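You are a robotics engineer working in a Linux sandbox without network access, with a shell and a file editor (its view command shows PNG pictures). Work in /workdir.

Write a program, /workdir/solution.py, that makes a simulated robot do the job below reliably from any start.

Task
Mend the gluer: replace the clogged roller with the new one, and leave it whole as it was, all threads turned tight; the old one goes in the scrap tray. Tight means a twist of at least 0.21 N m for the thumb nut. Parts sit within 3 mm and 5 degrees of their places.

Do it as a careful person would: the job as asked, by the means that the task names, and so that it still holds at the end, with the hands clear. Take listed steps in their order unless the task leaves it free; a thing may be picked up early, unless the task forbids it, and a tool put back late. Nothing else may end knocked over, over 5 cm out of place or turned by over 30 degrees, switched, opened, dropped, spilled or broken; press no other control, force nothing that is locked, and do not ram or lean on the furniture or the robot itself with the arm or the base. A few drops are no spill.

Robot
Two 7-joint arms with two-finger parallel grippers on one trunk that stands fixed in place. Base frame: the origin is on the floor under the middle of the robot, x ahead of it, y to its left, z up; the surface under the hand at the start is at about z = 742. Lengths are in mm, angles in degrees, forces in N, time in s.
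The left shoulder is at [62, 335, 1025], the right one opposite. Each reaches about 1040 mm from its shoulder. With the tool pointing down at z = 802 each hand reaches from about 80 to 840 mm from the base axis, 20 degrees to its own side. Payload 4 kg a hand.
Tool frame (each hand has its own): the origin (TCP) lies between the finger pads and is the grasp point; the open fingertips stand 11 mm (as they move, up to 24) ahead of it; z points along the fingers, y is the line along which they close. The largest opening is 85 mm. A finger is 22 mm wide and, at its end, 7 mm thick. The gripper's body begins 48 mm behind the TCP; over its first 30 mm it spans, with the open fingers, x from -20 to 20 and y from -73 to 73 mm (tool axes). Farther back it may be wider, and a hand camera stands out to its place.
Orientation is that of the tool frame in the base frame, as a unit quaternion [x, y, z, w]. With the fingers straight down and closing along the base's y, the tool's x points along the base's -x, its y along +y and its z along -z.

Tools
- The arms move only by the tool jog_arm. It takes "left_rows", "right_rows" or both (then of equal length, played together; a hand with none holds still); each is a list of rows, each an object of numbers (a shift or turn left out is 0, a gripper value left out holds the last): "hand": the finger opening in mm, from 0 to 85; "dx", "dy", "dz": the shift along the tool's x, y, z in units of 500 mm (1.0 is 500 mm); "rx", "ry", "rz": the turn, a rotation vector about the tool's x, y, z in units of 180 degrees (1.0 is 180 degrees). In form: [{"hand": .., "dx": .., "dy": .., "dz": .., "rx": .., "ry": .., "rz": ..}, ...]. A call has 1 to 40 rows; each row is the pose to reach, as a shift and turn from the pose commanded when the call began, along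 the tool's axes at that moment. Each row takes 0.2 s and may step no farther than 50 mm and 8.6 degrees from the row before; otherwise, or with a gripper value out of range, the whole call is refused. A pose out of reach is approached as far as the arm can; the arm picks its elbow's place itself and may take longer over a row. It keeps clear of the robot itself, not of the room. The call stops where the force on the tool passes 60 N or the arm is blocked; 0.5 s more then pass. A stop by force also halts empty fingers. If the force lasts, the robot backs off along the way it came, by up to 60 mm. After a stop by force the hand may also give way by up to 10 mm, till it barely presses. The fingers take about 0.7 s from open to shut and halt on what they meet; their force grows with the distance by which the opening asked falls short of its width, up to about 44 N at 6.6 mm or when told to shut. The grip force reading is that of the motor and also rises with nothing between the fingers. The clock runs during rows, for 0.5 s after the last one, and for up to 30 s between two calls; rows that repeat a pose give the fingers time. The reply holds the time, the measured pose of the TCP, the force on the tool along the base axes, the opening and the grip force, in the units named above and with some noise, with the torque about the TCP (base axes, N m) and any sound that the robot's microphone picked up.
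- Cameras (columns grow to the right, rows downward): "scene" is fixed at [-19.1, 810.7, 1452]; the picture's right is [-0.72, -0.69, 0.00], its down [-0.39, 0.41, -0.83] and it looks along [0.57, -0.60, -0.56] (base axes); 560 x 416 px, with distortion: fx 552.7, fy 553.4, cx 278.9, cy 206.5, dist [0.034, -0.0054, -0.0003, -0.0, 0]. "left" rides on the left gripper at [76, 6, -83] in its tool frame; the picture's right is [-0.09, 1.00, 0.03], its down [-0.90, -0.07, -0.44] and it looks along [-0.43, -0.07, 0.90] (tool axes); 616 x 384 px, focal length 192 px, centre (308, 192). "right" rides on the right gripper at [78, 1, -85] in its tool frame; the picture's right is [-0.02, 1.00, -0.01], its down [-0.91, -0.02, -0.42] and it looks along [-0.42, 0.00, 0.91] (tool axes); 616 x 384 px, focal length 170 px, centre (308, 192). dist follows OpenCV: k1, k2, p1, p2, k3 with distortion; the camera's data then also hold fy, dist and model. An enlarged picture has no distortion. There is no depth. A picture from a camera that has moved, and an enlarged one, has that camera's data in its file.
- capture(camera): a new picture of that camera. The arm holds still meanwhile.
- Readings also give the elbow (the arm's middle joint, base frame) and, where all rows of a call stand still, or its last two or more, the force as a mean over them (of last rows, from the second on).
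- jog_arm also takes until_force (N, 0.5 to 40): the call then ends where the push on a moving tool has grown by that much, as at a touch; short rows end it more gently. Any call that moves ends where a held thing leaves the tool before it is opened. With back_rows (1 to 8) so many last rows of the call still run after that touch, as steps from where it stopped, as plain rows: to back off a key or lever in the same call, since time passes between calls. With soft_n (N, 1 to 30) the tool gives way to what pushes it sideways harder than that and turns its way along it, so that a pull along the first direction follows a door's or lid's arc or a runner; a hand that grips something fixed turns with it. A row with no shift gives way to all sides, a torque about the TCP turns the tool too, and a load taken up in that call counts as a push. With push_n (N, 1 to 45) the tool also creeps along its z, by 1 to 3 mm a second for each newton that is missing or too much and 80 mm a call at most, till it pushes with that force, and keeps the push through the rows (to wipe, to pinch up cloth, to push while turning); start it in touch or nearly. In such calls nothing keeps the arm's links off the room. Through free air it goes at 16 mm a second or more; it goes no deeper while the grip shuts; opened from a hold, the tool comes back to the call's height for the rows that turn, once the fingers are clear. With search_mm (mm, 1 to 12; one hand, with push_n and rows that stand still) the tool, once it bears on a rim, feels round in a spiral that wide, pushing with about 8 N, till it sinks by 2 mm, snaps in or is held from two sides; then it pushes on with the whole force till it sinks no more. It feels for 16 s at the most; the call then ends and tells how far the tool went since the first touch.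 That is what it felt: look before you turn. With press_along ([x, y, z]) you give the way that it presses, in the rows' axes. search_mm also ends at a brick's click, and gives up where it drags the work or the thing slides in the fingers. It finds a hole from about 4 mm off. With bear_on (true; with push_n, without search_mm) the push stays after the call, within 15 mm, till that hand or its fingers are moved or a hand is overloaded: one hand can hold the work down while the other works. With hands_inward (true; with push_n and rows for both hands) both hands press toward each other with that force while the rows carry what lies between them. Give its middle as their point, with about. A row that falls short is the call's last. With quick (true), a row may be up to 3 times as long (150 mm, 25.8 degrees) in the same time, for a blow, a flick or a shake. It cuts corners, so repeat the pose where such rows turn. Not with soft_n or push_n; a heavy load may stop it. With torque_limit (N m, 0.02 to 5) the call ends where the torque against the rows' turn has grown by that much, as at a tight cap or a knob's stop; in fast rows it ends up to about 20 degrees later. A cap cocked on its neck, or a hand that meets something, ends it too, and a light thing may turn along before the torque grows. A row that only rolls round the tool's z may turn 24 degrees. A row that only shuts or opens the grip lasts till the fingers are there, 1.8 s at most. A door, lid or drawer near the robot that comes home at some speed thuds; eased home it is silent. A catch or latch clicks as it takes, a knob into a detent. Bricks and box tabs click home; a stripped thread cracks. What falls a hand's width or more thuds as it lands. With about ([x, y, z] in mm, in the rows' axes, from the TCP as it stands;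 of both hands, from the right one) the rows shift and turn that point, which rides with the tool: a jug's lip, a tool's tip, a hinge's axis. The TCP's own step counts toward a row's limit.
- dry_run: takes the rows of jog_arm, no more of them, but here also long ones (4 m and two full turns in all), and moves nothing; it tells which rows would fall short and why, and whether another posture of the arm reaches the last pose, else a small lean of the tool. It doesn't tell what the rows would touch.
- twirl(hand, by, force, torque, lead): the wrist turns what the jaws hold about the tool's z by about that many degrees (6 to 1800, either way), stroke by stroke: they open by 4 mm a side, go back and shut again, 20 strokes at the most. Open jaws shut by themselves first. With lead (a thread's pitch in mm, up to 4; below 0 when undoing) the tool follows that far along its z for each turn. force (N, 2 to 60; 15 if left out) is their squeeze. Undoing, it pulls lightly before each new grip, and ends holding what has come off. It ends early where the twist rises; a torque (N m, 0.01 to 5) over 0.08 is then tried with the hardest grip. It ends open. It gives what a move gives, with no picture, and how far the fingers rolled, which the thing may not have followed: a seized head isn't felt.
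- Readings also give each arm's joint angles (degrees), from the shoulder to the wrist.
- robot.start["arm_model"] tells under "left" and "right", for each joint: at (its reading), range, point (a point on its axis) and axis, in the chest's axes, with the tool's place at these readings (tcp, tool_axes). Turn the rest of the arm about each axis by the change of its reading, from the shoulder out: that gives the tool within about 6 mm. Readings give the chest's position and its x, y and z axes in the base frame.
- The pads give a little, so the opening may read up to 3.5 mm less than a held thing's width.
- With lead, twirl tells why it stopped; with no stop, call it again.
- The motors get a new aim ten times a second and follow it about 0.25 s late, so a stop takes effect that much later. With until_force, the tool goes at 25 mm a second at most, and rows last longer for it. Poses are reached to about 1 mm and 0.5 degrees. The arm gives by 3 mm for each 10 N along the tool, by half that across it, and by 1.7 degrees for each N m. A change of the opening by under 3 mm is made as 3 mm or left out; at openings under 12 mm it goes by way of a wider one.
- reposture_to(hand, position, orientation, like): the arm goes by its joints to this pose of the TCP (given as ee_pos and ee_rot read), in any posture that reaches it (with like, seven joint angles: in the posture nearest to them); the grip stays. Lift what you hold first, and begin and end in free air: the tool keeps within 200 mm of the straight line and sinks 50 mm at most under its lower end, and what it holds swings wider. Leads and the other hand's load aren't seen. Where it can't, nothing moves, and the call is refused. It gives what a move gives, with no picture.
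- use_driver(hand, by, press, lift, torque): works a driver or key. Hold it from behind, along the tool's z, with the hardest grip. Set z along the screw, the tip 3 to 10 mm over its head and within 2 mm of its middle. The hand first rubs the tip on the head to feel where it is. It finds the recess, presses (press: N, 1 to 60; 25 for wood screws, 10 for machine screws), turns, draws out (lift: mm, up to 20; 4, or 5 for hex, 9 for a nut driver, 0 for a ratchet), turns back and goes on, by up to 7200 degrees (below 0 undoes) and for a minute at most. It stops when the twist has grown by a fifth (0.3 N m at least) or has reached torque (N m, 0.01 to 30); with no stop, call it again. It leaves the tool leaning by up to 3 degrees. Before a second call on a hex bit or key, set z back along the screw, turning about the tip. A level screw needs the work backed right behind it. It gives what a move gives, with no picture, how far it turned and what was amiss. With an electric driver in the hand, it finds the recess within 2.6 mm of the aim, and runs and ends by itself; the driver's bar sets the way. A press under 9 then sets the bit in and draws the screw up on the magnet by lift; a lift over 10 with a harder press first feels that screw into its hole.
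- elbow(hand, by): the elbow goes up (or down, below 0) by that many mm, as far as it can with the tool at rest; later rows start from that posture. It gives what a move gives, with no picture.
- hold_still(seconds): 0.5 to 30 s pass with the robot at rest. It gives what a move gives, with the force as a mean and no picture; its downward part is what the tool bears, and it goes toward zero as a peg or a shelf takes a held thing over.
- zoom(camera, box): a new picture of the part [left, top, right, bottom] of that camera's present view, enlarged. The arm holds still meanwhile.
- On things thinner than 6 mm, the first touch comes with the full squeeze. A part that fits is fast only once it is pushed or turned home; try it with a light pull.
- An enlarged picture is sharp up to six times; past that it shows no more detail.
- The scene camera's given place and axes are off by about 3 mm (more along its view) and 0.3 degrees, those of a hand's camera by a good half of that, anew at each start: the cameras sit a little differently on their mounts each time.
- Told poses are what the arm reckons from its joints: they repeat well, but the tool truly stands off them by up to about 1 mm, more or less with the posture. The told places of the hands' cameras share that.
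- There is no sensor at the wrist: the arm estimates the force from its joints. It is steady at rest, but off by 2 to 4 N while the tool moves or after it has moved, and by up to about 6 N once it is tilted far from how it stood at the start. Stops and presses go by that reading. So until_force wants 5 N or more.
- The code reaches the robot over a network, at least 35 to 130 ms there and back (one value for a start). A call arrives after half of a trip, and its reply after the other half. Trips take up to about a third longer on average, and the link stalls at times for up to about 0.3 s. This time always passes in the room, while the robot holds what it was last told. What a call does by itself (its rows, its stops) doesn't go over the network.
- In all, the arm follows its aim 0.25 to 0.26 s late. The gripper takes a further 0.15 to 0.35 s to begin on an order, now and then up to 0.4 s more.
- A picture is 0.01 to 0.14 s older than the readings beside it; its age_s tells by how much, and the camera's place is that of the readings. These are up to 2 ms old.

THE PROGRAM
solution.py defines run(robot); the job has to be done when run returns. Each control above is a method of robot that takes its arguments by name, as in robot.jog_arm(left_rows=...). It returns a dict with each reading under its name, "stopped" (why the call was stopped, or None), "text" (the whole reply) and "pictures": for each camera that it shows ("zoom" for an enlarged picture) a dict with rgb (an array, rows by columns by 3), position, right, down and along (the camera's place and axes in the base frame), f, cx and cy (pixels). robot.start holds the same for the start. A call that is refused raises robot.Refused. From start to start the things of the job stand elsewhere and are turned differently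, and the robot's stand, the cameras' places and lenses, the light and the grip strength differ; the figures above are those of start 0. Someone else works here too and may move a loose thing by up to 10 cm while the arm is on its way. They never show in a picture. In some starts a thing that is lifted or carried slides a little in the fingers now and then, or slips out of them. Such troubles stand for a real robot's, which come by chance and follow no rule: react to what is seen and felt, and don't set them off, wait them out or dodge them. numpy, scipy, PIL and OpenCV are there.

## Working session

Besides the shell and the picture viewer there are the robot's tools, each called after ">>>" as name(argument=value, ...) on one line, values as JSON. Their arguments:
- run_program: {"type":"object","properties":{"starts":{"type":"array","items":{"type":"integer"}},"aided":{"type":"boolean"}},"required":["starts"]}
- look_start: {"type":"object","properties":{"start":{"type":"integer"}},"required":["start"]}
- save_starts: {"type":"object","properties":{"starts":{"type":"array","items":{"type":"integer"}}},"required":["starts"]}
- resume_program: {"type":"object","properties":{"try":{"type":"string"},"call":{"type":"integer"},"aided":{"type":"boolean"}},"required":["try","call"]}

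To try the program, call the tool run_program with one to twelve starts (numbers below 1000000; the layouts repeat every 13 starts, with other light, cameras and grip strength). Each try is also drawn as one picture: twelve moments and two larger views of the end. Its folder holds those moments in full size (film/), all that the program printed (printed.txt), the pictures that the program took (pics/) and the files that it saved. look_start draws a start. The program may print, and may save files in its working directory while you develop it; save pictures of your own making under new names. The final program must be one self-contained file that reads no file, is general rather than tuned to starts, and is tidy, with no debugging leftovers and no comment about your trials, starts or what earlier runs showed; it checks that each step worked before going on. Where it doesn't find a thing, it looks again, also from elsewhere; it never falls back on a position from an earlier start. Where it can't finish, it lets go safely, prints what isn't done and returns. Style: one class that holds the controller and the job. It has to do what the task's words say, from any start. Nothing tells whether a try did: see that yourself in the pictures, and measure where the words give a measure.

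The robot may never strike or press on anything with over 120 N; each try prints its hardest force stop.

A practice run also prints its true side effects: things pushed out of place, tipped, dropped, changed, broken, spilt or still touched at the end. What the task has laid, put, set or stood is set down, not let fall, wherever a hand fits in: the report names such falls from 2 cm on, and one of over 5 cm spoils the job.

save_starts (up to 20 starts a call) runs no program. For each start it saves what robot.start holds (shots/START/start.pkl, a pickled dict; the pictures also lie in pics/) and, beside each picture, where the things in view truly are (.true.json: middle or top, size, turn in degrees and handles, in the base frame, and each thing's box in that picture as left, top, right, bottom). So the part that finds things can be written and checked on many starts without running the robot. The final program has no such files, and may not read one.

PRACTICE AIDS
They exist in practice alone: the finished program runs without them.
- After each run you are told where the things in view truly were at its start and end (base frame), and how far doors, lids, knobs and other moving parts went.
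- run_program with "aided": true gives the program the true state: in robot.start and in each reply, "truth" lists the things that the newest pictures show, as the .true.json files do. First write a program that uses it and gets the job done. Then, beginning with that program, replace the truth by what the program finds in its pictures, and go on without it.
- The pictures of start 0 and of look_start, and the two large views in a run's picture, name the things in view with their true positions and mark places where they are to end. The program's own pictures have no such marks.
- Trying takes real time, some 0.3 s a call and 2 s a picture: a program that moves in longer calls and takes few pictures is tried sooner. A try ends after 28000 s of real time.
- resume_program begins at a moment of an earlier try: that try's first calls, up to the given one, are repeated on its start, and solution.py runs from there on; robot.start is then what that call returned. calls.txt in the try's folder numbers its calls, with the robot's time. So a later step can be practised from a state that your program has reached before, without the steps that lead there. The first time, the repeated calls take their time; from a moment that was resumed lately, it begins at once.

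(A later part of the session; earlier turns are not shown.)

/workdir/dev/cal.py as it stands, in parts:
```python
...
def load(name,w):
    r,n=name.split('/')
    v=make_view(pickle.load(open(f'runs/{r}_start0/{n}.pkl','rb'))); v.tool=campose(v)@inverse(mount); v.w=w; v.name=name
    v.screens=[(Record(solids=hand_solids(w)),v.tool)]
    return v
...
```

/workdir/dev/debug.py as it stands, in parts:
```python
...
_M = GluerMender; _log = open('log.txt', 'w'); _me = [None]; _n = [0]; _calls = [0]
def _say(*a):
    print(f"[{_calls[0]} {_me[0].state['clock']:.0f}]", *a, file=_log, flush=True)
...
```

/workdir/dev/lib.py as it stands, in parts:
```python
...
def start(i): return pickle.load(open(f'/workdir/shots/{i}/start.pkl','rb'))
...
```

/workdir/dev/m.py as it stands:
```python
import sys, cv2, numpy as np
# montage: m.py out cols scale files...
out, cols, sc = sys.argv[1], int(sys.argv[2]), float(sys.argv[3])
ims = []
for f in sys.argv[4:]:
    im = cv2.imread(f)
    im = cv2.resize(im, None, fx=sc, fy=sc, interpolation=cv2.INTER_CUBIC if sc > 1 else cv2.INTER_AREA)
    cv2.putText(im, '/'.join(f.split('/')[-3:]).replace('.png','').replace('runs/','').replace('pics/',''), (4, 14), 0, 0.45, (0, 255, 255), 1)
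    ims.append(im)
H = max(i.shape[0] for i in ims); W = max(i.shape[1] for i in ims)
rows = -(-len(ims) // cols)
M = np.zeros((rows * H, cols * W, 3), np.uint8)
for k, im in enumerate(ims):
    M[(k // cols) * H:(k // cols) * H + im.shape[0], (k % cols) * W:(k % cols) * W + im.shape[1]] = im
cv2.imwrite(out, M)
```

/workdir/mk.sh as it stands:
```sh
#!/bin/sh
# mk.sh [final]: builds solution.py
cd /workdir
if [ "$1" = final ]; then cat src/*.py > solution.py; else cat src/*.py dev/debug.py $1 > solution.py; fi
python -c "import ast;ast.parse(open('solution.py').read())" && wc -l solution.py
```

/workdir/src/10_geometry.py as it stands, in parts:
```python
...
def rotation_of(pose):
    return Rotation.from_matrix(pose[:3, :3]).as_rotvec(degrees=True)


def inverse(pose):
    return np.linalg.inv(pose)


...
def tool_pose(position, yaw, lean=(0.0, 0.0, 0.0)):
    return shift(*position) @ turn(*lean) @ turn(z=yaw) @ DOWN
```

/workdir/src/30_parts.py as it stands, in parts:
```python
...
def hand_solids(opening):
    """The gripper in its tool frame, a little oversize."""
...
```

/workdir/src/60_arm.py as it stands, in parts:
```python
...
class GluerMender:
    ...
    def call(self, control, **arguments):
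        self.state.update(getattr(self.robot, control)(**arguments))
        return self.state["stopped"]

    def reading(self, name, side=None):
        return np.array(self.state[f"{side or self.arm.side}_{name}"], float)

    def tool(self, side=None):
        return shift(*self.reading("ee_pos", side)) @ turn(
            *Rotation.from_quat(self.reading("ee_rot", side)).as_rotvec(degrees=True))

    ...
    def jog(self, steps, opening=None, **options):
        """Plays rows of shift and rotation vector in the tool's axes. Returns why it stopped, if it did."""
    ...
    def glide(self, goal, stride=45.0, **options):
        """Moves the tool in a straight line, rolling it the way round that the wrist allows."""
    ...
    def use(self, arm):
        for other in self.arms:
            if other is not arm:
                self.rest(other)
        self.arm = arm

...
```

```bash
cd /workdir && R=runs/010_start0; cut -c1-170 $R/log.txt | head -70; python dev/m.py v/a.png 2 4 $R/bare.png
```

```text
[19 24]   calibrate [451.  155.  743.3][-90.   0.  -0.] scale 0.9924 sup 0.75 
[19 24]   calibrate [451.  155.  743.1][-90.   0.  -0.] scale 0.9930 sup 0.75 
[19 24]   calibrate [451.  155.  742.9][-90.   0.  -0.] scale 0.9935 sup 0.75 
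[19 24]   calibrate [450.9 155.  741.6][-90.   0.   0.] scale 0.9977 sup 0.74 mount [ 0.98  1.68 -0.01] [ 0.09 -0.08 -0.07]
[19 24] find scrap tray
[24 42]   fit1 sight scrap tray reach 12 sup 0.46 d [ 1.29  2.47  0.02 -0.   -0.    0.32]
[24 42]   find -> [ 520.1 -130.7  741.6][-99.7   0.    0. ]
[24 42] find new roller
[28 49]   fit2 sight new roller reach 12 sup 0.64 d [-5.83 -1.87  0.   -0.    0.16  0.31]
[28 49]   find -> [411.8 303.8 762.3][-179.7    0.2   -0. ]
[28 49] bring === right nut
[28 49]   choose_grip -> left [496.2  78.7 878.7][-30.   0.   0.] roll 1 strain 0 clash 0
[30 53]   fit3 sight right nut reach 4 sup 0.81 d [ 0.31  0.66  0.67  0.05 -0.39  6.06]
[62 118]   comes_off -> False
[68 129]   comes_off -> False
[74 141]   comes_off -> False
[84 156]   comes_off -> False
[90 167]   comes_off -> True
[96 176]   fit4 check_hold right nut reach 2 sup 0.82 d [ 0.87 -0.51  0.22  0.01 -0.07 -0.01]
[96 176]   fit5 check_hold right nut reach 10 sup 0.82 d [ 0.76 -0.51  0.36  0.   -0.31 -0.01]
[101 182]   lower -> 0.47 miss [ 0.25 -0.7 ] F [0.2 0.  0.8] at [165.  -45.1   9.5][ 0. -0. -0.]
[103 184] bring === left nut
[103 184]   choose_grip -> left [405.7 231.3 878.7][-30.   0.   0.] roll -13 strain 0 clash 0
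[106 187]   fit6 sight left nut reach 4 sup 0.80 d [ 0.8   0.3   1.85 -0.06  0.36 -2.41]
[136 240]   comes_off -> False
[144 252]   comes_off -> False
[152 265]   comes_off -> False
[160 278]   comes_off -> False
[165 289]   comes_off -> True
[170 297]   fit7 check_hold left nut reach 2 sup 0.85 d [ 0.51 -0.33  0.16  0.04  0.01 -0.01]
[170 297]   fit8 check_hold left nut reach 10 sup 0.85 d [ 0.43 -0.33  0.26  0.05 -0.02 -0.01]
[174 301]   lower -> 0.13 miss [ 0.34 -0.02] F [ 0.7  1.5 -0.7] at [ -20.1 -145.     9.5][45. -0. -0.]
[176 304] bring === bridge
[176 304]   choose_grip -> left [450.9 155.  880.1][-90.   0.   0.] roll -65 strain 2 clash 0
[179 307]   fit9 sight bridge reach 4 sup 0.77 d [-0.41  1.08  0.08 -0.36 -0.15 -0.06]
[191 320]   fit10 check_hold bridge reach 2 sup 0.79 d [-0.06 -0.28  0.24  0.19 -0.3   0.09]
[191 320]   fit11 check_hold bridge reach 10 sup 0.79 d [-0.06 -0.32  0.53  0.18 -0.22  0.08]
[197 329]   fit12 check_hold bridge reach 2 sup 0.81 d [ 0.23 -0.51  0.27 -0.29  0.03 -0.13]
[197 329]   fit13 check_hold bridge reach 10 sup 0.82 d [ 0.24 -0.53  0.52 -0.28  0.12 -0.13]
[203 337]   fit14 check_hold bridge reach 2 sup 0.84 d [0.08 0.92 0.12 0.06 0.1  0.2 ]
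[203 337]   fit15 check_hold bridge reach 10 sup 0.84 d [0.09 0.91 0.28 0.06 0.19 0.2 ]
[208 342]   fit16 check_hold bridge reach 2 sup 0.80 d [-0.19 -0.13  0.23  0.16 -0.13 -0.11]
[208 342]   fit17 check_hold bridge reach 10 sup 0.79 d [-0.19 -0.16  0.4   0.16 -0.1  -0.1 ]
[213 348]   fit18 check_hold bridge reach 2 sup 0.87 d [-0.23 -0.47 -0.2  -0.11  0.01  0.02]
[213 348]   fit19 check_hold bridge reach 10 sup 0.87 d [-0.23 -0.45 -0.4  -0.12 -0.07  0.01]
[218 352]   fit20 check_hold bridge reach 2 sup 0.81 d [ 0.62 -0.01 -0.2   0.2   0.25  0.  ]
[218 352]   fit21 check_hold bridge reach 10 sup 0.81 d [ 0.62 -0.02 -0.39  0.16  0.18  0.01]
[219 352] !! park there is no room for the bridge
[223 356]   fit22 check_hold bridge reach 2 sup 0.79 d [-0.05  0.44  0.18 -0.05 -0.24  0.16]
[223 356]   fit23 check_hold bridge reach 10 sup 0.79 d [-0.05  0.41  0.31 -0.06 -0.26  0.15]
[228 360]   fit24 check_hold bridge reach 2 sup 0.87 d [-0.24 -0.59 -0.17 -0.08  0.02 -0.17]
[228 360]   fit25 check_hold bridge reach 10 sup 0.87 d [-0.25 -0.56 -0.32 -0.09 -0.02 -0.18]
[233 365]   fit26 check_hold bridge reach 2 sup 0.80 d [-0.04  0.47  0.02  0.08  0.05  0.12]
[233 365]   fit27 check_hold bridge reach 10 sup 0.80 d [-0.04  0.47  0.06  0.08  0.08  0.13]
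[238 370]   fit28 check_hold bridge reach 2 sup 0.87 d [ 0.19 -0.3  -0.04 -0.13  0.01 -0.1 ]
[238 370]   fit29 check_hold bridge reach 10 sup 0.87 d [ 0.2  -0.3  -0.08 -0.13 -0.02 -0.11]
[243 374]   fit30 check_hold bridge reach 2 sup 0.79 d [0.09 0.39 0.18 0.13 0.02 0.13]
[243 374]   fit31 check_hold bridge reach 10 sup 0.80 d [0.1  0.36 0.39 0.12 0.12 0.12]
[248 380]   lower -> -0.61 miss [-0.1  -0.23] F [ 0.4 -1.5 -2.6] at [ 294.9 -130.1    0. ][-0.2 -0.  -0. ]
[250 382]   choose_grip -> left [ 320.7 -140.3  779.8][-90.6   0.1   0.2] roll -29 strain 1 clash 1
[251 382]   fit32 sight bridge reach 4 sup 0.87 d [ 0.41 -0.02 -0.21  0.08 -0.26  0.13]
[258 390]   fit33 check_hold bridge reach 2 sup 0.80 d [-0.85  0.21  0.28 -0.04 -0.95  0.15]
[258 390]   fit34 check_hold bridge reach 10 sup 0.80 d [-0.83  0.09  1.39 -0.05 -0.33  0.19]
[263 393]   fit35 check_hold bridge reach 2 sup 0.86 d [ 0.19 -0.28  0.02  0.01 -0.18 -0.09]
[263 393]   fit36 check_hold bridge reach 10 sup 0.86 d [ 0.24 -0.35  0.83 -0.    0.39 -0.05]
[268 397]   fit37 check_hold bridge reach 2 sup 0.88 d [ 0.11 -0.1   0.04 -0.2  -0.26 -0.1 ]
[268 397]   fit38 check_hold bridge reach 10 sup 0.88 d [ 0.19 -0.19  1.32 -0.23  0.65 -0.05]
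[273 402]   fit39 check_hold bridge reach 2 sup 0.80 d [-0.23  0.3  -0.21  0.11  0.01  0.13]
[273 402]   fit40 check_hold bridge reach 10 sup 0.80 d [-0.18  0.24  0.99  0.07  1.03  0.16]
[278 407]   fit41 check_hold bridge reach 2 sup 0.80 d [-0.06 -0.24 -0.11 -0.08  0.08 -0.03]
```

View /workdir/runs/010_start0/film.png

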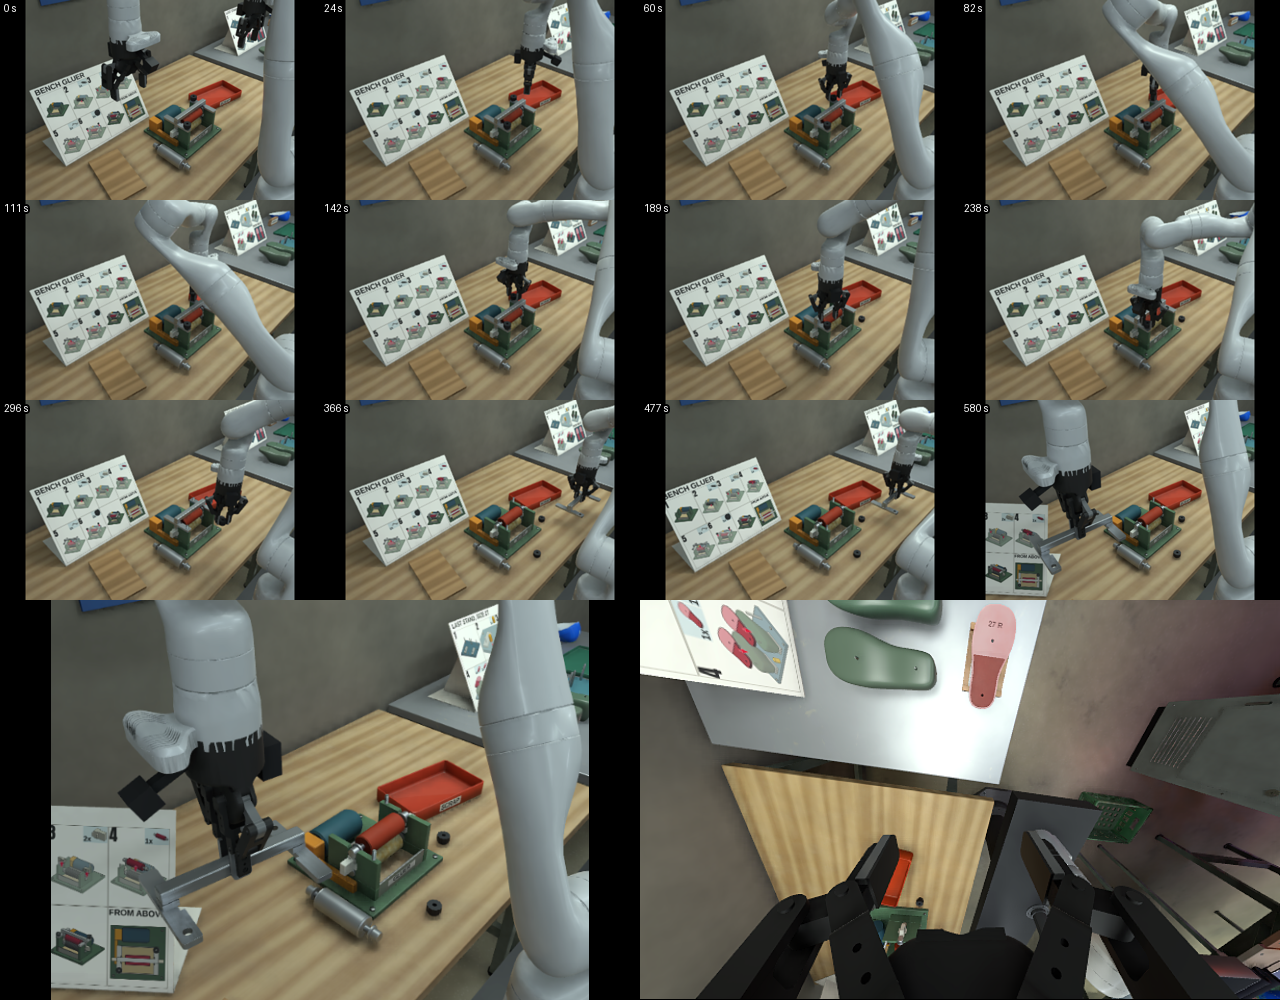

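```bash
cd /workdir && R=runs/010_start0; sed -e 's/  */ /g' $R/raw.txt | cut -c1-200 | sed -n '1,3p;17,46p;60,104p'; ls $R/pics | grep png | sed -n '18,24p'; python - <<'E'
import cv2,glob
R='/workdir/runs/010_start0'
b=cv2.imread(R+'/bare.png'); cv2.imwrite('/tmp/b.png',cv2.resize(b,(384,384),interpolation=0))
E
python dev/m.py v/a.png 3 1 /tmp/b.png $(ls $R/pics/*left.png | sed -n '10,12p') $R/f001.jpg $R/f002.jpg $R/f003.jpg $R/f004.jpg $R/f010.jpg
```

```text
1 6.8 r jog_arm glide<move<travel 20 [ 354.2 -379.5 1096. ][12.2 -0. 0.1] F [-1. -0.4 0.6] M [ 0.05 -0.33 -0.15] w 85.3 0.0 j [ 14 -3 23 100 1 83 21] 
2 9.5 r jog_arm glide<move<travel 11 [ 343.8 -564.9 1094.4][-80.2 0.3 0. ] F [ 0.7 0.7 -0.9] M [-0.11 0.2 0.04] w 85.3 0.1 j [ -2 9 46 90 -7 84 -32] 
3 12.1 l jog_arm glide<move<travel 10 [458.7 224.4 984.8][101.4 -0.1 0.1] F [1.4 0.5 0.3] M [-0.23 0.36 0.18] w 85.3 0.0 j [ 38 19 32 98 -11 66 -105] 
17 24.4 l jog_arm glide<move<travel 1 [413.1 119. 976.1][-148.3 -0.1 -0.1] F [ 0.8 -0.4 2. ] M [-0.02 0.1 0.19] w 85.3 0.2 j [ 12 20 -26 98 10 65 108] 
18 24.4 l zoom look<circle_gluer<survey [413.1 119. 976.1][-148.3 -0.1 -0.1] F [ 0.8 -0.4 2. ] M [-0.02 0.1 0.19] w 85.3 0.2 j [ 12 20 -26 98 10 65 108] 
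19 24.4 l capture look<survey<mend [413.1 119. 976.1][-148.3 -0.1 -0.1] F [ 0.8 -0.4 2. ] M [-0.02 0.1 0.19] w 85.3 0.2 j [ 12 20 -26 98 10 65 108] 
20 35.9 l jog_arm glide<move<travel 20 [ 363.1 438.9 1059.9][14.8 0.3 -0.2] F [ 1.9 -0.6 -0.3] M [0.08 0.35 0.14] w 85.3 0.1 j [-12 2 8 102 0 76 6] 
21 38.1 l jog_arm glide<move<travel 8 [ 344. 566. 1093.4][80. 0.2 -0.1] F [ 1.4 -1.1 0.7] M [0.03 0.16 0.09] w 85.3 0.1 j [-22 8 21 90 -3 83 -36] 
22 41.6 r jog_arm glide<move<travel 11 [ 482.3 -105.9 1011.1][-36.8 0. -0. ] F [-0.4 0.2 0. ] M [-0.13 -0.32 -0.13] w 85.3 0.0 j [ 38 25 15 82 -6 74 -59] 
23 41.6 r capture look<overview<find [ 482.3 -105.9 1011.1][-36.8 0. -0. ] F [-0.4 0.2 0. ] M [-0.13 -0.32 -0.13] w 85.3 0.0 j [ 38 25 15 82 -6 74 -59] 
24 41.6 r zoom look<sight<find [ 482.3 -105.9 1011.1][-36.8 0. -0. ] F [-0.4 0.2 0. ] M [-0.13 -0.32 -0.13] w 85.3 0.0 j [ 38 25 15 82 -6 74 -59] 
25 46.6 r jog_arm glide<move<travel 11 [ 345.6 -562.7 1095. ][-79.8 0.1 -0.1] F [ 0.1 -0.8 -0.2] M [ 0.01 -0.11 -0.06] w 85.3 0.0 j [ -4 9 42 90 -6 84 -33] 
26 49.3 l jog_arm glide<move<travel 7 [ 380.4 265.7 1011.1][55. 0.1 0.1] F [0.1 0.1 0.6] M [-0.09 -0.02 0.06] w 85.3 0.0 j [ 7 5 -4 108 0 67 -67] 
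27 49.3 l capture look<overview<find [ 380.4 265.7 1011.1][55. 0.1 0.1] F [0.1 0.1 0.6] M [-0.09 -0.02 0.06] w 85.3 0.0 j [ 7 5 -4 108 0 67 -67] 
28 49.3 l zoom look<sight<find [ 380.4 265.7 1011.1][55. 0.1 0.1] F [0.1 0.1 0.6] M [-0.09 -0.02 0.06] w 85.3 0.0 j [ 7 5 -4 108 0 67 -67] 
29 52.7 l jog_arm glide<move<travel 11 [496.8 77.9 928.3][-30.1 0.3 -0.1] F [ 1.8 0.1 -0.2] M [-0.14 0.22 0.11] w 56.4 0.1 j [ 17 34 -22 84 13 64 -11] 
30 52.7 l zoom look<sight<take [496.8 77.9 928.3][-30.1 0.3 -0.1] F [ 1.8 0.1 -0.2] M [-0.14 0.22 0.11] w 56.4 0.1 j [ 17 34 -22 84 13 64 -11] 
31 54.8 l jog_arm glide<move<take 1 [496.9 77.7 914.7][-23.7 -0.3 -0.3] F [ 2.7 -0.3 1.7] M [0.04 0.25 0.12] w 40.5 0.1 j [ 18 35 -20 86 12 61 -16] 
32 57.0 l jog_arm glide<move<take 8 [496.4 78.8 879.2][-23.7 -0.3 -0.3] F [ 2.1 -0.5 0. ] M [0.15 0.43 0.06] w 40.5 0.0 j [ 18 37 -19 89 13 56 -17] 
33 57.8 l jog_arm glide<move<take 1 [496.4 78.9 879.3][-24.2 -0.3 -0.3] F [ 2.2 -0.5 -0.1] M [0.11 0.44 0.05] w 40.5 0.1 j [ 18 37 -19 89 14 56 -17] 
34 58.5 l jog_arm glide<move<take 1 [497.1 77.9 879.2][-23.7 -0.3 -0.3] F [ 1. -0.3 1.2] M [ 0.01 0.24 -0.03] w 40.5 0.1 j [ 18 37 -19 89 13 56 -17] 
35 59.3 l jog_arm glide<move<take 1 [496.5 78.8 878.9][-24.2 -0.3 -0.3] F [ 1.6 -0.2 0.9] M [ 0.08 0.29 -0.08] w 40.5 0.1 j [ 18 37 -19 89 14 56 -17] 
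36 60.0 l jog_arm glide<move<take 1 [497.1 78. 879.7][-23.7 -0.3 -0.3] F [ 1. -0.4 0. ] M [ 0.06 0.24 -0.02] w 40.5 0.0 j [ 18 37 -19 89 13 56 -17] 
37 61.4 l jog_arm set_opening<clamp<take 1 [497.2 78.3 879.8][-23.7 -0.3 -0.3] F [2. 0.5 0.6] M [0.02 0.32 0.18] w 26.7 44.3 j [ 18 37 -19 89 13 56 -17] 
38 63.3 l jog_arm twist<unscrew<take 5 [496.4 78.8 880.2][88.9 0.6 -0.4] F [-0.8 3.5 1. ] M [0.07 0.34 0.04] w 26.5 44.6 j [ 66 50 68 91 -49 72 -79] 
39 65.3 l jog_arm set_opening<release<regrip 1 [496.3 78.7 880.2][89.3 0.5 -0.5] F [2. 0.2 0.9] M [0. 0.33 0.04] w 40.5 0.0 j [ 66 50 67 91 -48 72 -79] 
40 69.0 l jog_arm twist<regrip<unscrew 10 [497.7 78.6 881. ][-150.7 -0.3 0.5] F [ 1.3 -0.4 0.4] M [-0.05 0.38 0.09] w 40.5 0.0 j [ -5 55 -69 88 53 74 80] 
41 69.8 l jog_arm glide<move<regrip 1 [496.7 78.3 878.8][-150.5 0.1 -0.2] F [-0.1 1.2 1.4] M [-0.28 0.16 0. ] w 40.5 0.1 j [ -4 55 -68 87 53 74 80] 
42 70.5 l jog_arm glide<move<regrip 1 [496.5 78.1 880.1][-150.5 0.1 -0.2] F [-1.1 1.3 0.1] M [-0.29 0.04 0.04] w 40.5 0.0 j [ -4 55 -68 87 52 74 80] 
43 71.7 l jog_arm set_opening<clamp<regrip 1 [496.6 78.3 879.2][-150.5 0.1 -0.2] F [0.4 0.4 1.1] M [-0.14 0.22 0.04] w 26.5 43.8 j [ -4 55 -68 87 53 74 80] 
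44 75.3 l jog_arm twist<unscrew<take 10 [496.7 78.9 880.4][88.9 0.2 -0.1] F [ 2.9 6.1 -1.3] M [-0.26 0.39 0.19] w 26.5 43.9 j [ 68 53 72 91 -52 76 -76] 
45 76.9 l jog_arm set_opening<release<regrip 1 [496.8 78.7 880.5][88.7 0.2 -0. ] F [ 1.7 0.7 -0.4] M [-0.14 0.24 0.12] w 40.5 0.0 j [ 67 53 72 91 -52 76 -77] 
46 80.7 l jog_arm twist<regrip<unscrew 10 [497.2 78.4 880.6][-150. 0.1 0.1] F [ 0.6 -0.8 1.5] M [-0.07 0.16 0.07] w 40.5 0.1 j [ -3 52 -64 88 49 71 82] 
60 116.2 l jog_arm twist<unscrew<take 10 [496.7 79. 884.1][88.9 -0. -0.2] F [0.2 4.3 1.9] M [-0.12 -0.01 -0.02] w 26.0 43.6 j [ 68 53 72 90 -51 76 -77] 
61 117.2 l jog_arm comes_off<unscrew<take 2 [496.7 79. 884.2][89. -0. -0.3] F [ 1.8 3.7 -3.6] M [-0.15 -0.06 0. ] w 26.0 44.0 j [ 68 53 72 90 -51 76 -77] 
62 117.9 l jog_arm comes_off<unscrew<take 1 [496.7 79. 884.1][89. -0.1 -0.2] F [0.9 3.9 1.2] M [-0.12 -0.05 0. ] w 26.0 43.0 j [ 68 53 72 90 -51 76 -77] 
63 119.1 l jog_arm set_opening<release<regrip 1 [496.7 78.1 883.5][88.5 0.2 0.1] F [-0.1 0.4 0.5] M [-0.27 0.03 -0.1 ] w 40.0 0.1 j [ 67 52 72 90 -51 76 -77] 
64 122.7 l jog_arm twist<regrip<unscrew 10 [496.7 77.9 883.6][-149.7 -0. 0.1] F [-0.2 -1.9 -0.2] M [0.18 0.13 0.14] w 40.0 0.0 j [ -4 54 -67 87 51 74 80] 
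65 124.0 l jog_arm set_opening<clamp<regrip 1 [496.6 78.3 883.7][-149.6 0. 0. ] F [-0.2 -2.1 -0.7] M [0.22 0.13 0.12] w 26.0 44.2 j [ -4 54 -67 87 51 74 80] 
66 127.6 l jog_arm twist<unscrew<take 10 [496.7 78.8 884.6][88.5 0.1 -0.2] F [ 1.4 1.4 -0.9] M [-0.04 0.38 0.13] w 26.0 43.8 j [ 68 53 74 90 -52 77 -76] 
67 128.6 l jog_arm comes_off<unscrew<take 2 [496.7 78.8 884.6][88.2 0.2 -0.2] F [ 2.8 0.3 -8.5] M [-0.07 0.34 0.12] w 26.0 44.0 j [ 68 53 74 90 -52 77 -76] 
68 129.3 l jog_arm comes_off<unscrew<take 1 [496.7 78.8 884.6][88.2 0.2 -0.2] F [ 1. 0.5 -0.9] M [-0.05 0.39 0.12] w 26.0 44.3 j [ 68 53 74 90 -52 76 -76] 
69 130.5 l jog_arm set_opening<release<regrip 1 [496.8 78.8 884.7][88.2 0.2 -0.2] F [ 1.7 -0.3 -0.9] M [-0.05 0.37 0.08] w 40.0 0.2 j [ 68 53 74 90 -52 76 -76] 
70 134.2 l jog_arm twist<regrip<unscrew 10 [497.1 78.3 884.2][-149.4 -0.1 0.2] F [ 1.9 -1.1 0.6] M [0.09 0.08 0.12] w 40.0 0.0 j [ -4 52 -64 87 48 72 82] 
71 135.5 l jog_arm set_opening<clamp<regrip 1 [496.7 78.4 883.8][-149.3 -0. 0.1] F [ 0.9 -0.5 0.8] M [0.13 0.05 0.14] w 26.0 43.2 j [ -3 52 -64 87 48 72 82] 
72 139.2 l jog_arm twist<unscrew<take 10 [496.6 78.6 885. ][88.9 0.2 -0.3] F [0.5 2.9 0.2] M [-0.17 0.13 0.1 ] w 26.0 44.3 j [ 67 51 71 90 -50 74 -78] 
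73 140.1 l jog_arm comes_off<unscrew<take 2 [496.6 78.7 885. ][88.5 0.2 -0.3] F [ 1.7 1.2 -7.1] M [-0.23 0.13 0.11] w 26.0 43.4 j [ 67 51 70 90 -50 74 -78] 
74 140.9 l jog_arm comes_off<unscrew<take 1 [496.6 78.7 885. ][88.5 0.2 -0.3] F [-0.3 1.6 0.2] M [-0.21 0.19 0.1 ] w 26.0 43.6 j [ 67 51 70 90 -50 74 -78] 
75 142.1 l jog_arm set_opening<release<regrip 1 [496.7 78.6 885.1][88.5 -0.1 -0.1] F [1.7 1. 0.1] M [-0.24 0.3 0.1 ] w 40.0 0.1 j [ 67 51 70 90 -50 74 -78] 
76 145.7 l jog_arm twist<regrip<unscrew 10 [496.9 79. 885. ][-149.7 -0.3 0.1] F [-0.9 0.2 -0.2] M [-0.19 0.03 0.14] w 40.0 0.0 j [ -5 56 -71 87 54 76 79] 
77 146.4 l jog_arm glide<move<regrip 1 [495.8 77.8 885.9][-149.6 0.3 -0.2] F [1. 0.5 1.8] M [-0.21 0.33 0.01] w 40.0 0.1 j [ -5 56 -71 87 54 76 78] 
78 147.2 l jog_arm glide<move<regrip 1 [497.2 77.9 886.1][-149.7 -0.1 0.3] F [1.5 0.1 0.3] M [-0.07 0.23 0.03] w 40.0 0.1 j [ -5 56 -71 87 54 76 78] 
79 147.9 l jog_arm glide<move<regrip 1 [496.8 78.1 884.3][-149.7 0.1 -0.3] F [ 0.4 -0.3 0.2] M [-0.04 0.03 0.15] w 40.0 0.0 j [ -5 56 -70 87 54 76 78] 
80 148.7 l jog_arm glide<move<regrip 1 [497. 78.6 885.8][-149.7 -0.1 0.3] F [1.2 0.1 0.1] M [-0.04 0.15 -0.04] w 40.0 0.0 j [ -5 56 -71 87 54 76 78] 
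81 150.1 l jog_arm set_opening<clamp<regrip 1 [497.2 78.5 886. ][-149.7 0. 0.4] F [ 2.6 -1.1 0. ] M [-0.13 0.15 -0.03] w 26.5 43.6 j [ -5 56 -71 87 54 76 79] 
82 153.8 l jog_arm twist<unscrew<take 10 [496.5 78.2 887. ][88.7 0.1 -0.2] F [-2.7 -1.6 -0.1] M [ 0.08 -0.13 -0.03] w 26.0 43.9 j [ 66 49 67 90 -47 72 -80] 
83 154.7 l jog_arm comes_off<unscrew<take 2 [496.6 78.2 887.1][88.5 -0.1 -0.1] F [-2.3 -3. -6.6] M [ 0.09 -0.12 0.02] w 26.0 43.8 j [ 66 49 67 90 -47 72 -80] 
84 155.5 l jog_arm comes_off<unscrew<take 1 [496.6 78.2 887. ][88.5 0. -0. ] F [-3.3 -2.8 -0.2] M [ 0.16 -0.07 -0.01] w 26.0 43.7 j [ 66 49 67 90 -47 73 -80] 
85 156.7 l jog_arm set_opening<release<regrip 1 [497.6 78.8 887.3][88.5 0. -0. ] F [ 0.5 -0.9 0.9] M [0.16 0.03 0.08] w 40.0 0.1 j [ 66 49 66 90 -47 73 -80] 
86 160.3 l jog_arm twist<regrip<unscrew 10 [497.3 78.6 887.3][-149.7 -0.2 0.2] F [-1.1 -0.3 -0.5] M [-0.1 -0.21 0.01] w 40.0 0.1 j [ -5 54 -68 87 51 74 80] 
87 161.1 l jog_arm glide<move<regrip 1 [497.2 78.3 886. ][-149.5 0.2 0.1] F [-0.2 0.3 0.9] M [-0.25 0.01 0. ] w 40.0 0.1 j [ -4 54 -68 87 51 74 80] 
88 162.4 l jog_arm set_opening<clamp<regrip 1 [497.2 78.4 886.1][-149.6 0.4 -0. ] F [0.2 0.3 1.1] M [-0.19 0.09 -0.02] w 26.5 44.0 j [ -4 54 -68 87 51 74 80] 
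89 166.1 l jog_arm twist<unscrew<take 10 [496.4 77.9 886.8][88.2 -0.3 -0.2] F [1.3 1. 0.1] M [-0.18 0.42 0.04] w 26.5 43.4 j [ 68 53 73 90 -52 76 -77] 
90 167.0 l jog_arm comes_off<unscrew<take 2 [496.8 78.6 889.6][88.1 -0.2 -0.1] F [ 1.8 0.1 -1.4] M [-0.03 0.44 0.03] w 26.5 43.9 j [ 68 53 73 90 -51 77 -77] 
91 168.4 l jog_arm glide<move<take 4 [496.5 78.4 908.9][88.1 -0.2 -0.1] F [ 1.4 0.6 -1.1] M [-0.06 0.28 -0.03] w 26.5 44.4 j [ 68 51 74 88 -50 79 -78] 
92 169.2 l jog_arm glide<move<travel 1 [496.3 78.3 920.4][88.1 -0.2 -0.1] F [ 0.9 0. -0.9] M [-0.03 0.24 0.02] w 26.5 43.5 j [ 68 50 75 87 -48 80 -78] 
93 173.7 l jog_arm glide<move<travel 20 [405.7 -1.7 919.7][-73.7 -0.1 0.1] F [ 0.7 -0.6 -0.5] M [0.12 0.21 0.1 ] w 26.5 43.5 j [ 68 33 38 92 -22 63 50] 
94 174.7 l jog_arm glide<move<travel 2 [396.8 -9.8 919.6][-89.8 -0. -0. ] F [ 2.3 0.2 -0.3] M [0.06 0.41 0.01] w 26.5 44.4 j [ 66 32 33 92 -19 62 62] 
95 175.8 l jog_arm glide<move<travel 3 [395.8 -10.4 820.7][-89.7 -0.2 -0. ] F [ 0.5 0. -0.2] M [-0.21 0.17 0.03] w 26.5 43.3 j [ 64 40 29 99 -25 48 67] 
96 175.8 l zoom look<check_hold<park [395.8 -10.4 820.7][-89.7 -0.2 -0. ] F [ 0.5 0. -0.2] M [-0.21 0.17 0.03] w 26.5 43.3 j [ 64 40 29 99 -25 48 67] 
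97 175.8 l capture look<overview<park [395.8 -10.4 820.7][-89.7 -0.2 -0. ] F [ 0.5 0. -0.2] M [-0.21 0.17 0.03] w 26.5 43.3 j [ 64 40 29 99 -25 48 67] 
98 177.0 l jog_arm glide<move<park 1 [405.5 -9.5 820.8][-90.2 -0. -0.2] F [ 1. 0.4 -0.7] M [-0.17 0.23 0.06] w 26.5 43.7 j [ 63 41 29 97 -25 48 68] 
99 178.3 l jog_arm glide<move<park 3 [405.1 -8.6 788.7][-90.2 -0.2 0.2] F [0.6 2.2 0.3] M [-0.5 0.17 0.22] w 26.5 43.8 j [ 61 44 27 99 -27 43 69] 
100 179.7 l jog_arm glide<lower<park 4 [405.7 -9.5 774.1][-89.7 0.2 -0.2] F [ 1. -1.1 0.6] M [0.09 0.22 0.25] w 26.5 43.8 j [ 61 46 26 99 -27 42 69] 
101 181.6 l jog_arm glide<lower<park 11 [405.7 -9.9 771.4][-89.7 0.1 -0.1] F [0.2 0. 0.8] M [-0.02 0.16 0.22] w 26.5 43.3 j [ 61 46 26 99 -28 42 69] stopped in row 7 (left hand): the force on the tool
102 182.8 l jog_arm set_opening<release<park 1 [405.7 -9.9 771.4][-89.7 0.1 -0.1] F [0.3 0. 0.7] M [-0.03 0.16 0.22] w 40.0 0.2 j [ 61 46 26 99 -28 42 69] 
103 183.9 l jog_arm glide<move<release 3 [405.4 -9.5 821.5][-90.2 -0.1 -0.1] F [ 3. 1.1 -0.7] M [-0.27 0.51 0.23] w 40.0 0.1 j [ 62 40 28 97 -24 48 66] 
104 185.3 l jog_arm glide<move<travel 3 [405.3 -8.5 915.9][-90.2 -0.2 0. ] F [ 0.8 -0.6 0.3] M [ 0.03 0.21 -0.13] w 56.0 0.1 j [ 64 33 32 91 -19 61 62] 
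121_left.png
131_zoom.png
204_zoom.png
205_left.png
213_zoom.png
226_zoom.png
227_left.png
```

View /workdir/v/a.png

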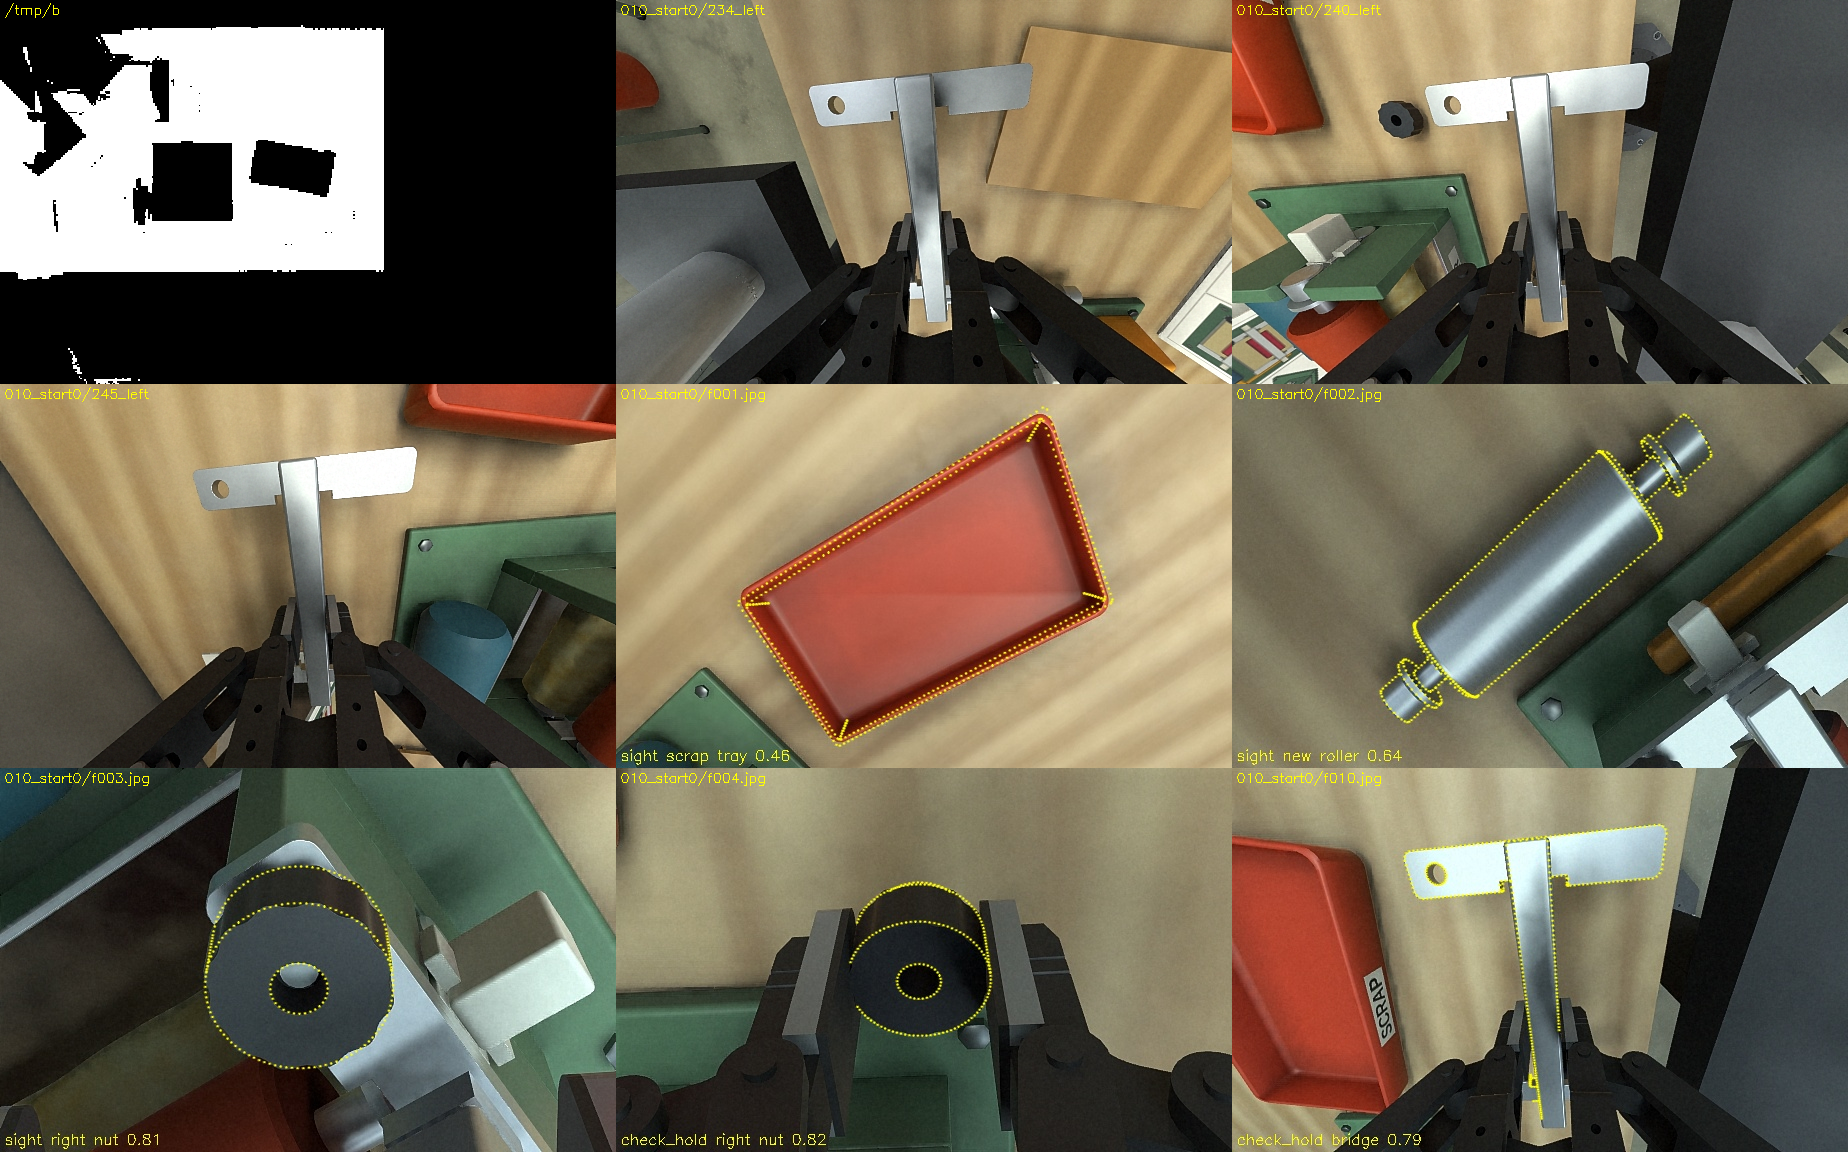

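```bash
cd /workdir && cat >> dev/lib.py <<'E'
def unslim(d,w=85):
    v=Record(**d); v.smooth=cv2.GaussianBlur(v.rgb.astype(np.float32),(0,0),1.0)
    v.screens=[] if v.tool is None else [(Record(solids=hand_solids(w)),v.tool)]
    return v
def loadfit(path):
    d=Record(**pickle.load(open(path,'rb'))); d.view=unslim(d.view,d.w); return d
def cam(v):
    C=np.eye(4); C[:3,:3]=v.axes; C[:3,3]=v.eye; return C
def six(T): return np.r_[T[:3,3],rotation_of(T)]
E
python - <<'E'
exec(open('dev/lib.py').read())
s=start(0); print({k:v for k,v in s['pictures']['left'].items() if k!='rgb'}, s['left_ee_pos'], s['left_ee_rot'], s['left_joint angles']); print(list(map(float,s['pictures']['left']['right'])),list(map(float,s['pictures']['left']['position'])))
ref=None
for f in sorted(glob.glob('runs/010_start0/f*.pkl')):
    d=loadfit(f)
    if d.name=='bridge' and d.who=='check_hold':
        M=inverse(d.view.tool)@cam(d.view); B=inverse(cam(d.view))@d.result[0]
        if ref is None: ref=M,B
        print(f[-8:],six(M@inverse(ref[0])),six(inverse(ref[1])@B),d.w)
        if f[-7:-4]>'040': break
E
grep -n "63 N" -B4 runs/010_start0/raw.txt | sed -e 's/  */ /g' | cut -c1-120
cat > dev/x1.py <<'E'
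def _mend(self):
    self.use(self.arms[0])
    goal=tool_pose((450,200,960),-30)
    self.glide(goal)
    def say(t): 
        e=inverse(goal)@self.tool(); _say(t,e[:3,3],rotation_of(e),self.reading('moment'))
    say('arrive')
    for i in range(3): self.call('hold_still',seconds=0.5); say('hold')
    for i in range(3): self.call('hold_still',seconds=3); say('hold3')
    _say(self.state['text'])
    for ax,st in ((0,.25),(1,.25),(2,.25),(5,.2)):
        c=0
        for sg in [1]*5+[-1]*7+[1,-1,1,-1,2]:
            d=np.zeros(6); d[ax]=st*sg; c+=st*sg; self.jog([d]); say(f'ax{ax} cmd {c:.2f}')
    for k in range(2):
        for dz,n in ((30,6),(10,3),(3,2),(3,2),(-46,3)):
            self.jog([np.array([0,0,dz*(i+1)/n,0,0,0]) for i in range(n)]); say(f'dz {dz}')
            self.call('hold_still',seconds=0.7); say('   hold')
_M.mend=_mend
E
./mk.sh dev/x1.py
```

```text
387-387 517.0 l zoom look<check_hold<park [695.8 112.7 830.4][-0.1 -0.2 -0.1] F [ 0.7 -0.4 -0.2] M [0. 0.08 0.19] w 16.8
388-388 517.0 l capture look<overview<park [695.8 112.7 830.4][-0.1 -0.2 -0.1] F [ 0.7 -0.4 -0.2] M [0. 0.08 0.19] w 16.
389-389 518.4 l jog_arm glide<move<travel 2 [696.1 113.9 906.5][ 0. 0. -0.1] F [ 0.7 1.6 -1.1] M [-0.44 -0.06 0.21] w 16
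390-390 521.5 l jog_arm glide<move<travel 12 [415.6 534.4 907.3][45.2 -0.5 0.5] F [-0.7 -1.7 -2.1] M [-0.02 -0.13 0.14] 
391:391 522.7 l jog_arm glide<move<travel 2 [416.7 537.3 848.5][44.8 -0.2 -0.1] F [ 1.1 -0.9 -1.6] M [0.11 0.3 0.17] w 1
1331 solution.pyTraceback (most recent call last):
  File "<stdin>", line 1, in <module>
  File "<string>", line 2, in <module>
  File "/workdir/src/70_look.py", line 3
    def bodies(self, without=None):
IndentationError: unexpected indent
```

>>> run_program(starts=[0], aided=true)

```text
start 0: the program ran to its end; ended at 108 s after 100 calls; force stops 0; side effects: none; picture: runs/011_start0/film.png
truly, at the start (base frame, mm): new roller middle [411.0, 304.0, 763.0], turned -180.0 degrees; pressure roller middle [450.0, 155.0, 833.0], turned -90.0 degrees; spacer block middle [451.0, 68.0, 811.0], turned -90.0 degrees; spacer block middle [450.0, 242.0, 811.0], turned 90.0 degrees; bridge bar middle [451.0, 155.0, 858.0], turned -90.0 degrees; thumb nut middle [496.0, 78.0, 860.0], turned -90.0 degrees; thumb nut middle [405.0, 231.0, 861.0], turned -1.0 degrees; clogged roller middle [451.0, 155.0, 789.0], turned -90.0 degrees; scrap tray top [522.0, -133.0, 746.0], turned -101.0 degrees; roller cradle middle [498.0, 482.0, 748.0], turned -101.0 degrees; scrap tray middle [522.0, -133.0, 761.0], turned -101.0 degrees; leaflet middle [739.0, 380.0, 866.0], turned -91.0 degrees
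truly, at the end (base frame, mm): new roller middle [411.0, 304.0, 763.0], turned -180.0 degrees; pressure roller middle [450.0, 155.0, 833.0], turned -90.0 degrees; spacer block middle [451.0, 68.0, 811.0], turned -90.0 degrees; spacer block middle [450.0, 242.0, 811.0], turned 90.0 degrees; bridge bar middle [451.0, 155.0, 858.0], turned -90.0 degrees; thumb nut middle [496.0, 78.0, 860.0], turned -90.0 degrees; thumb nut middle [405.0, 231.0, 861.0], turned -1.0 degrees; clogged roller middle [451.0, 155.0, 789.0], turned -90.0 degrees; scrap tray top [522.0, -133.0, 746.0], turned -101.0 degrees; right pegged last middle [501.0, -705.0, 782.0], turned 3.0 degrees; right punched insole middle [311.0, -746.0, 758.0], turned -88.0 degrees; roller cradle middle [498.0, 482.0, 748.0], turned -101.0 degrees; insole rest middle [316.0, -746.0, 749.0], turned 0.0 degrees; left pegged last middle [502.0, -800.0, 782.0], turned -3.0 degrees
calls 100 clock 108.0 real 48 cpu 1
```

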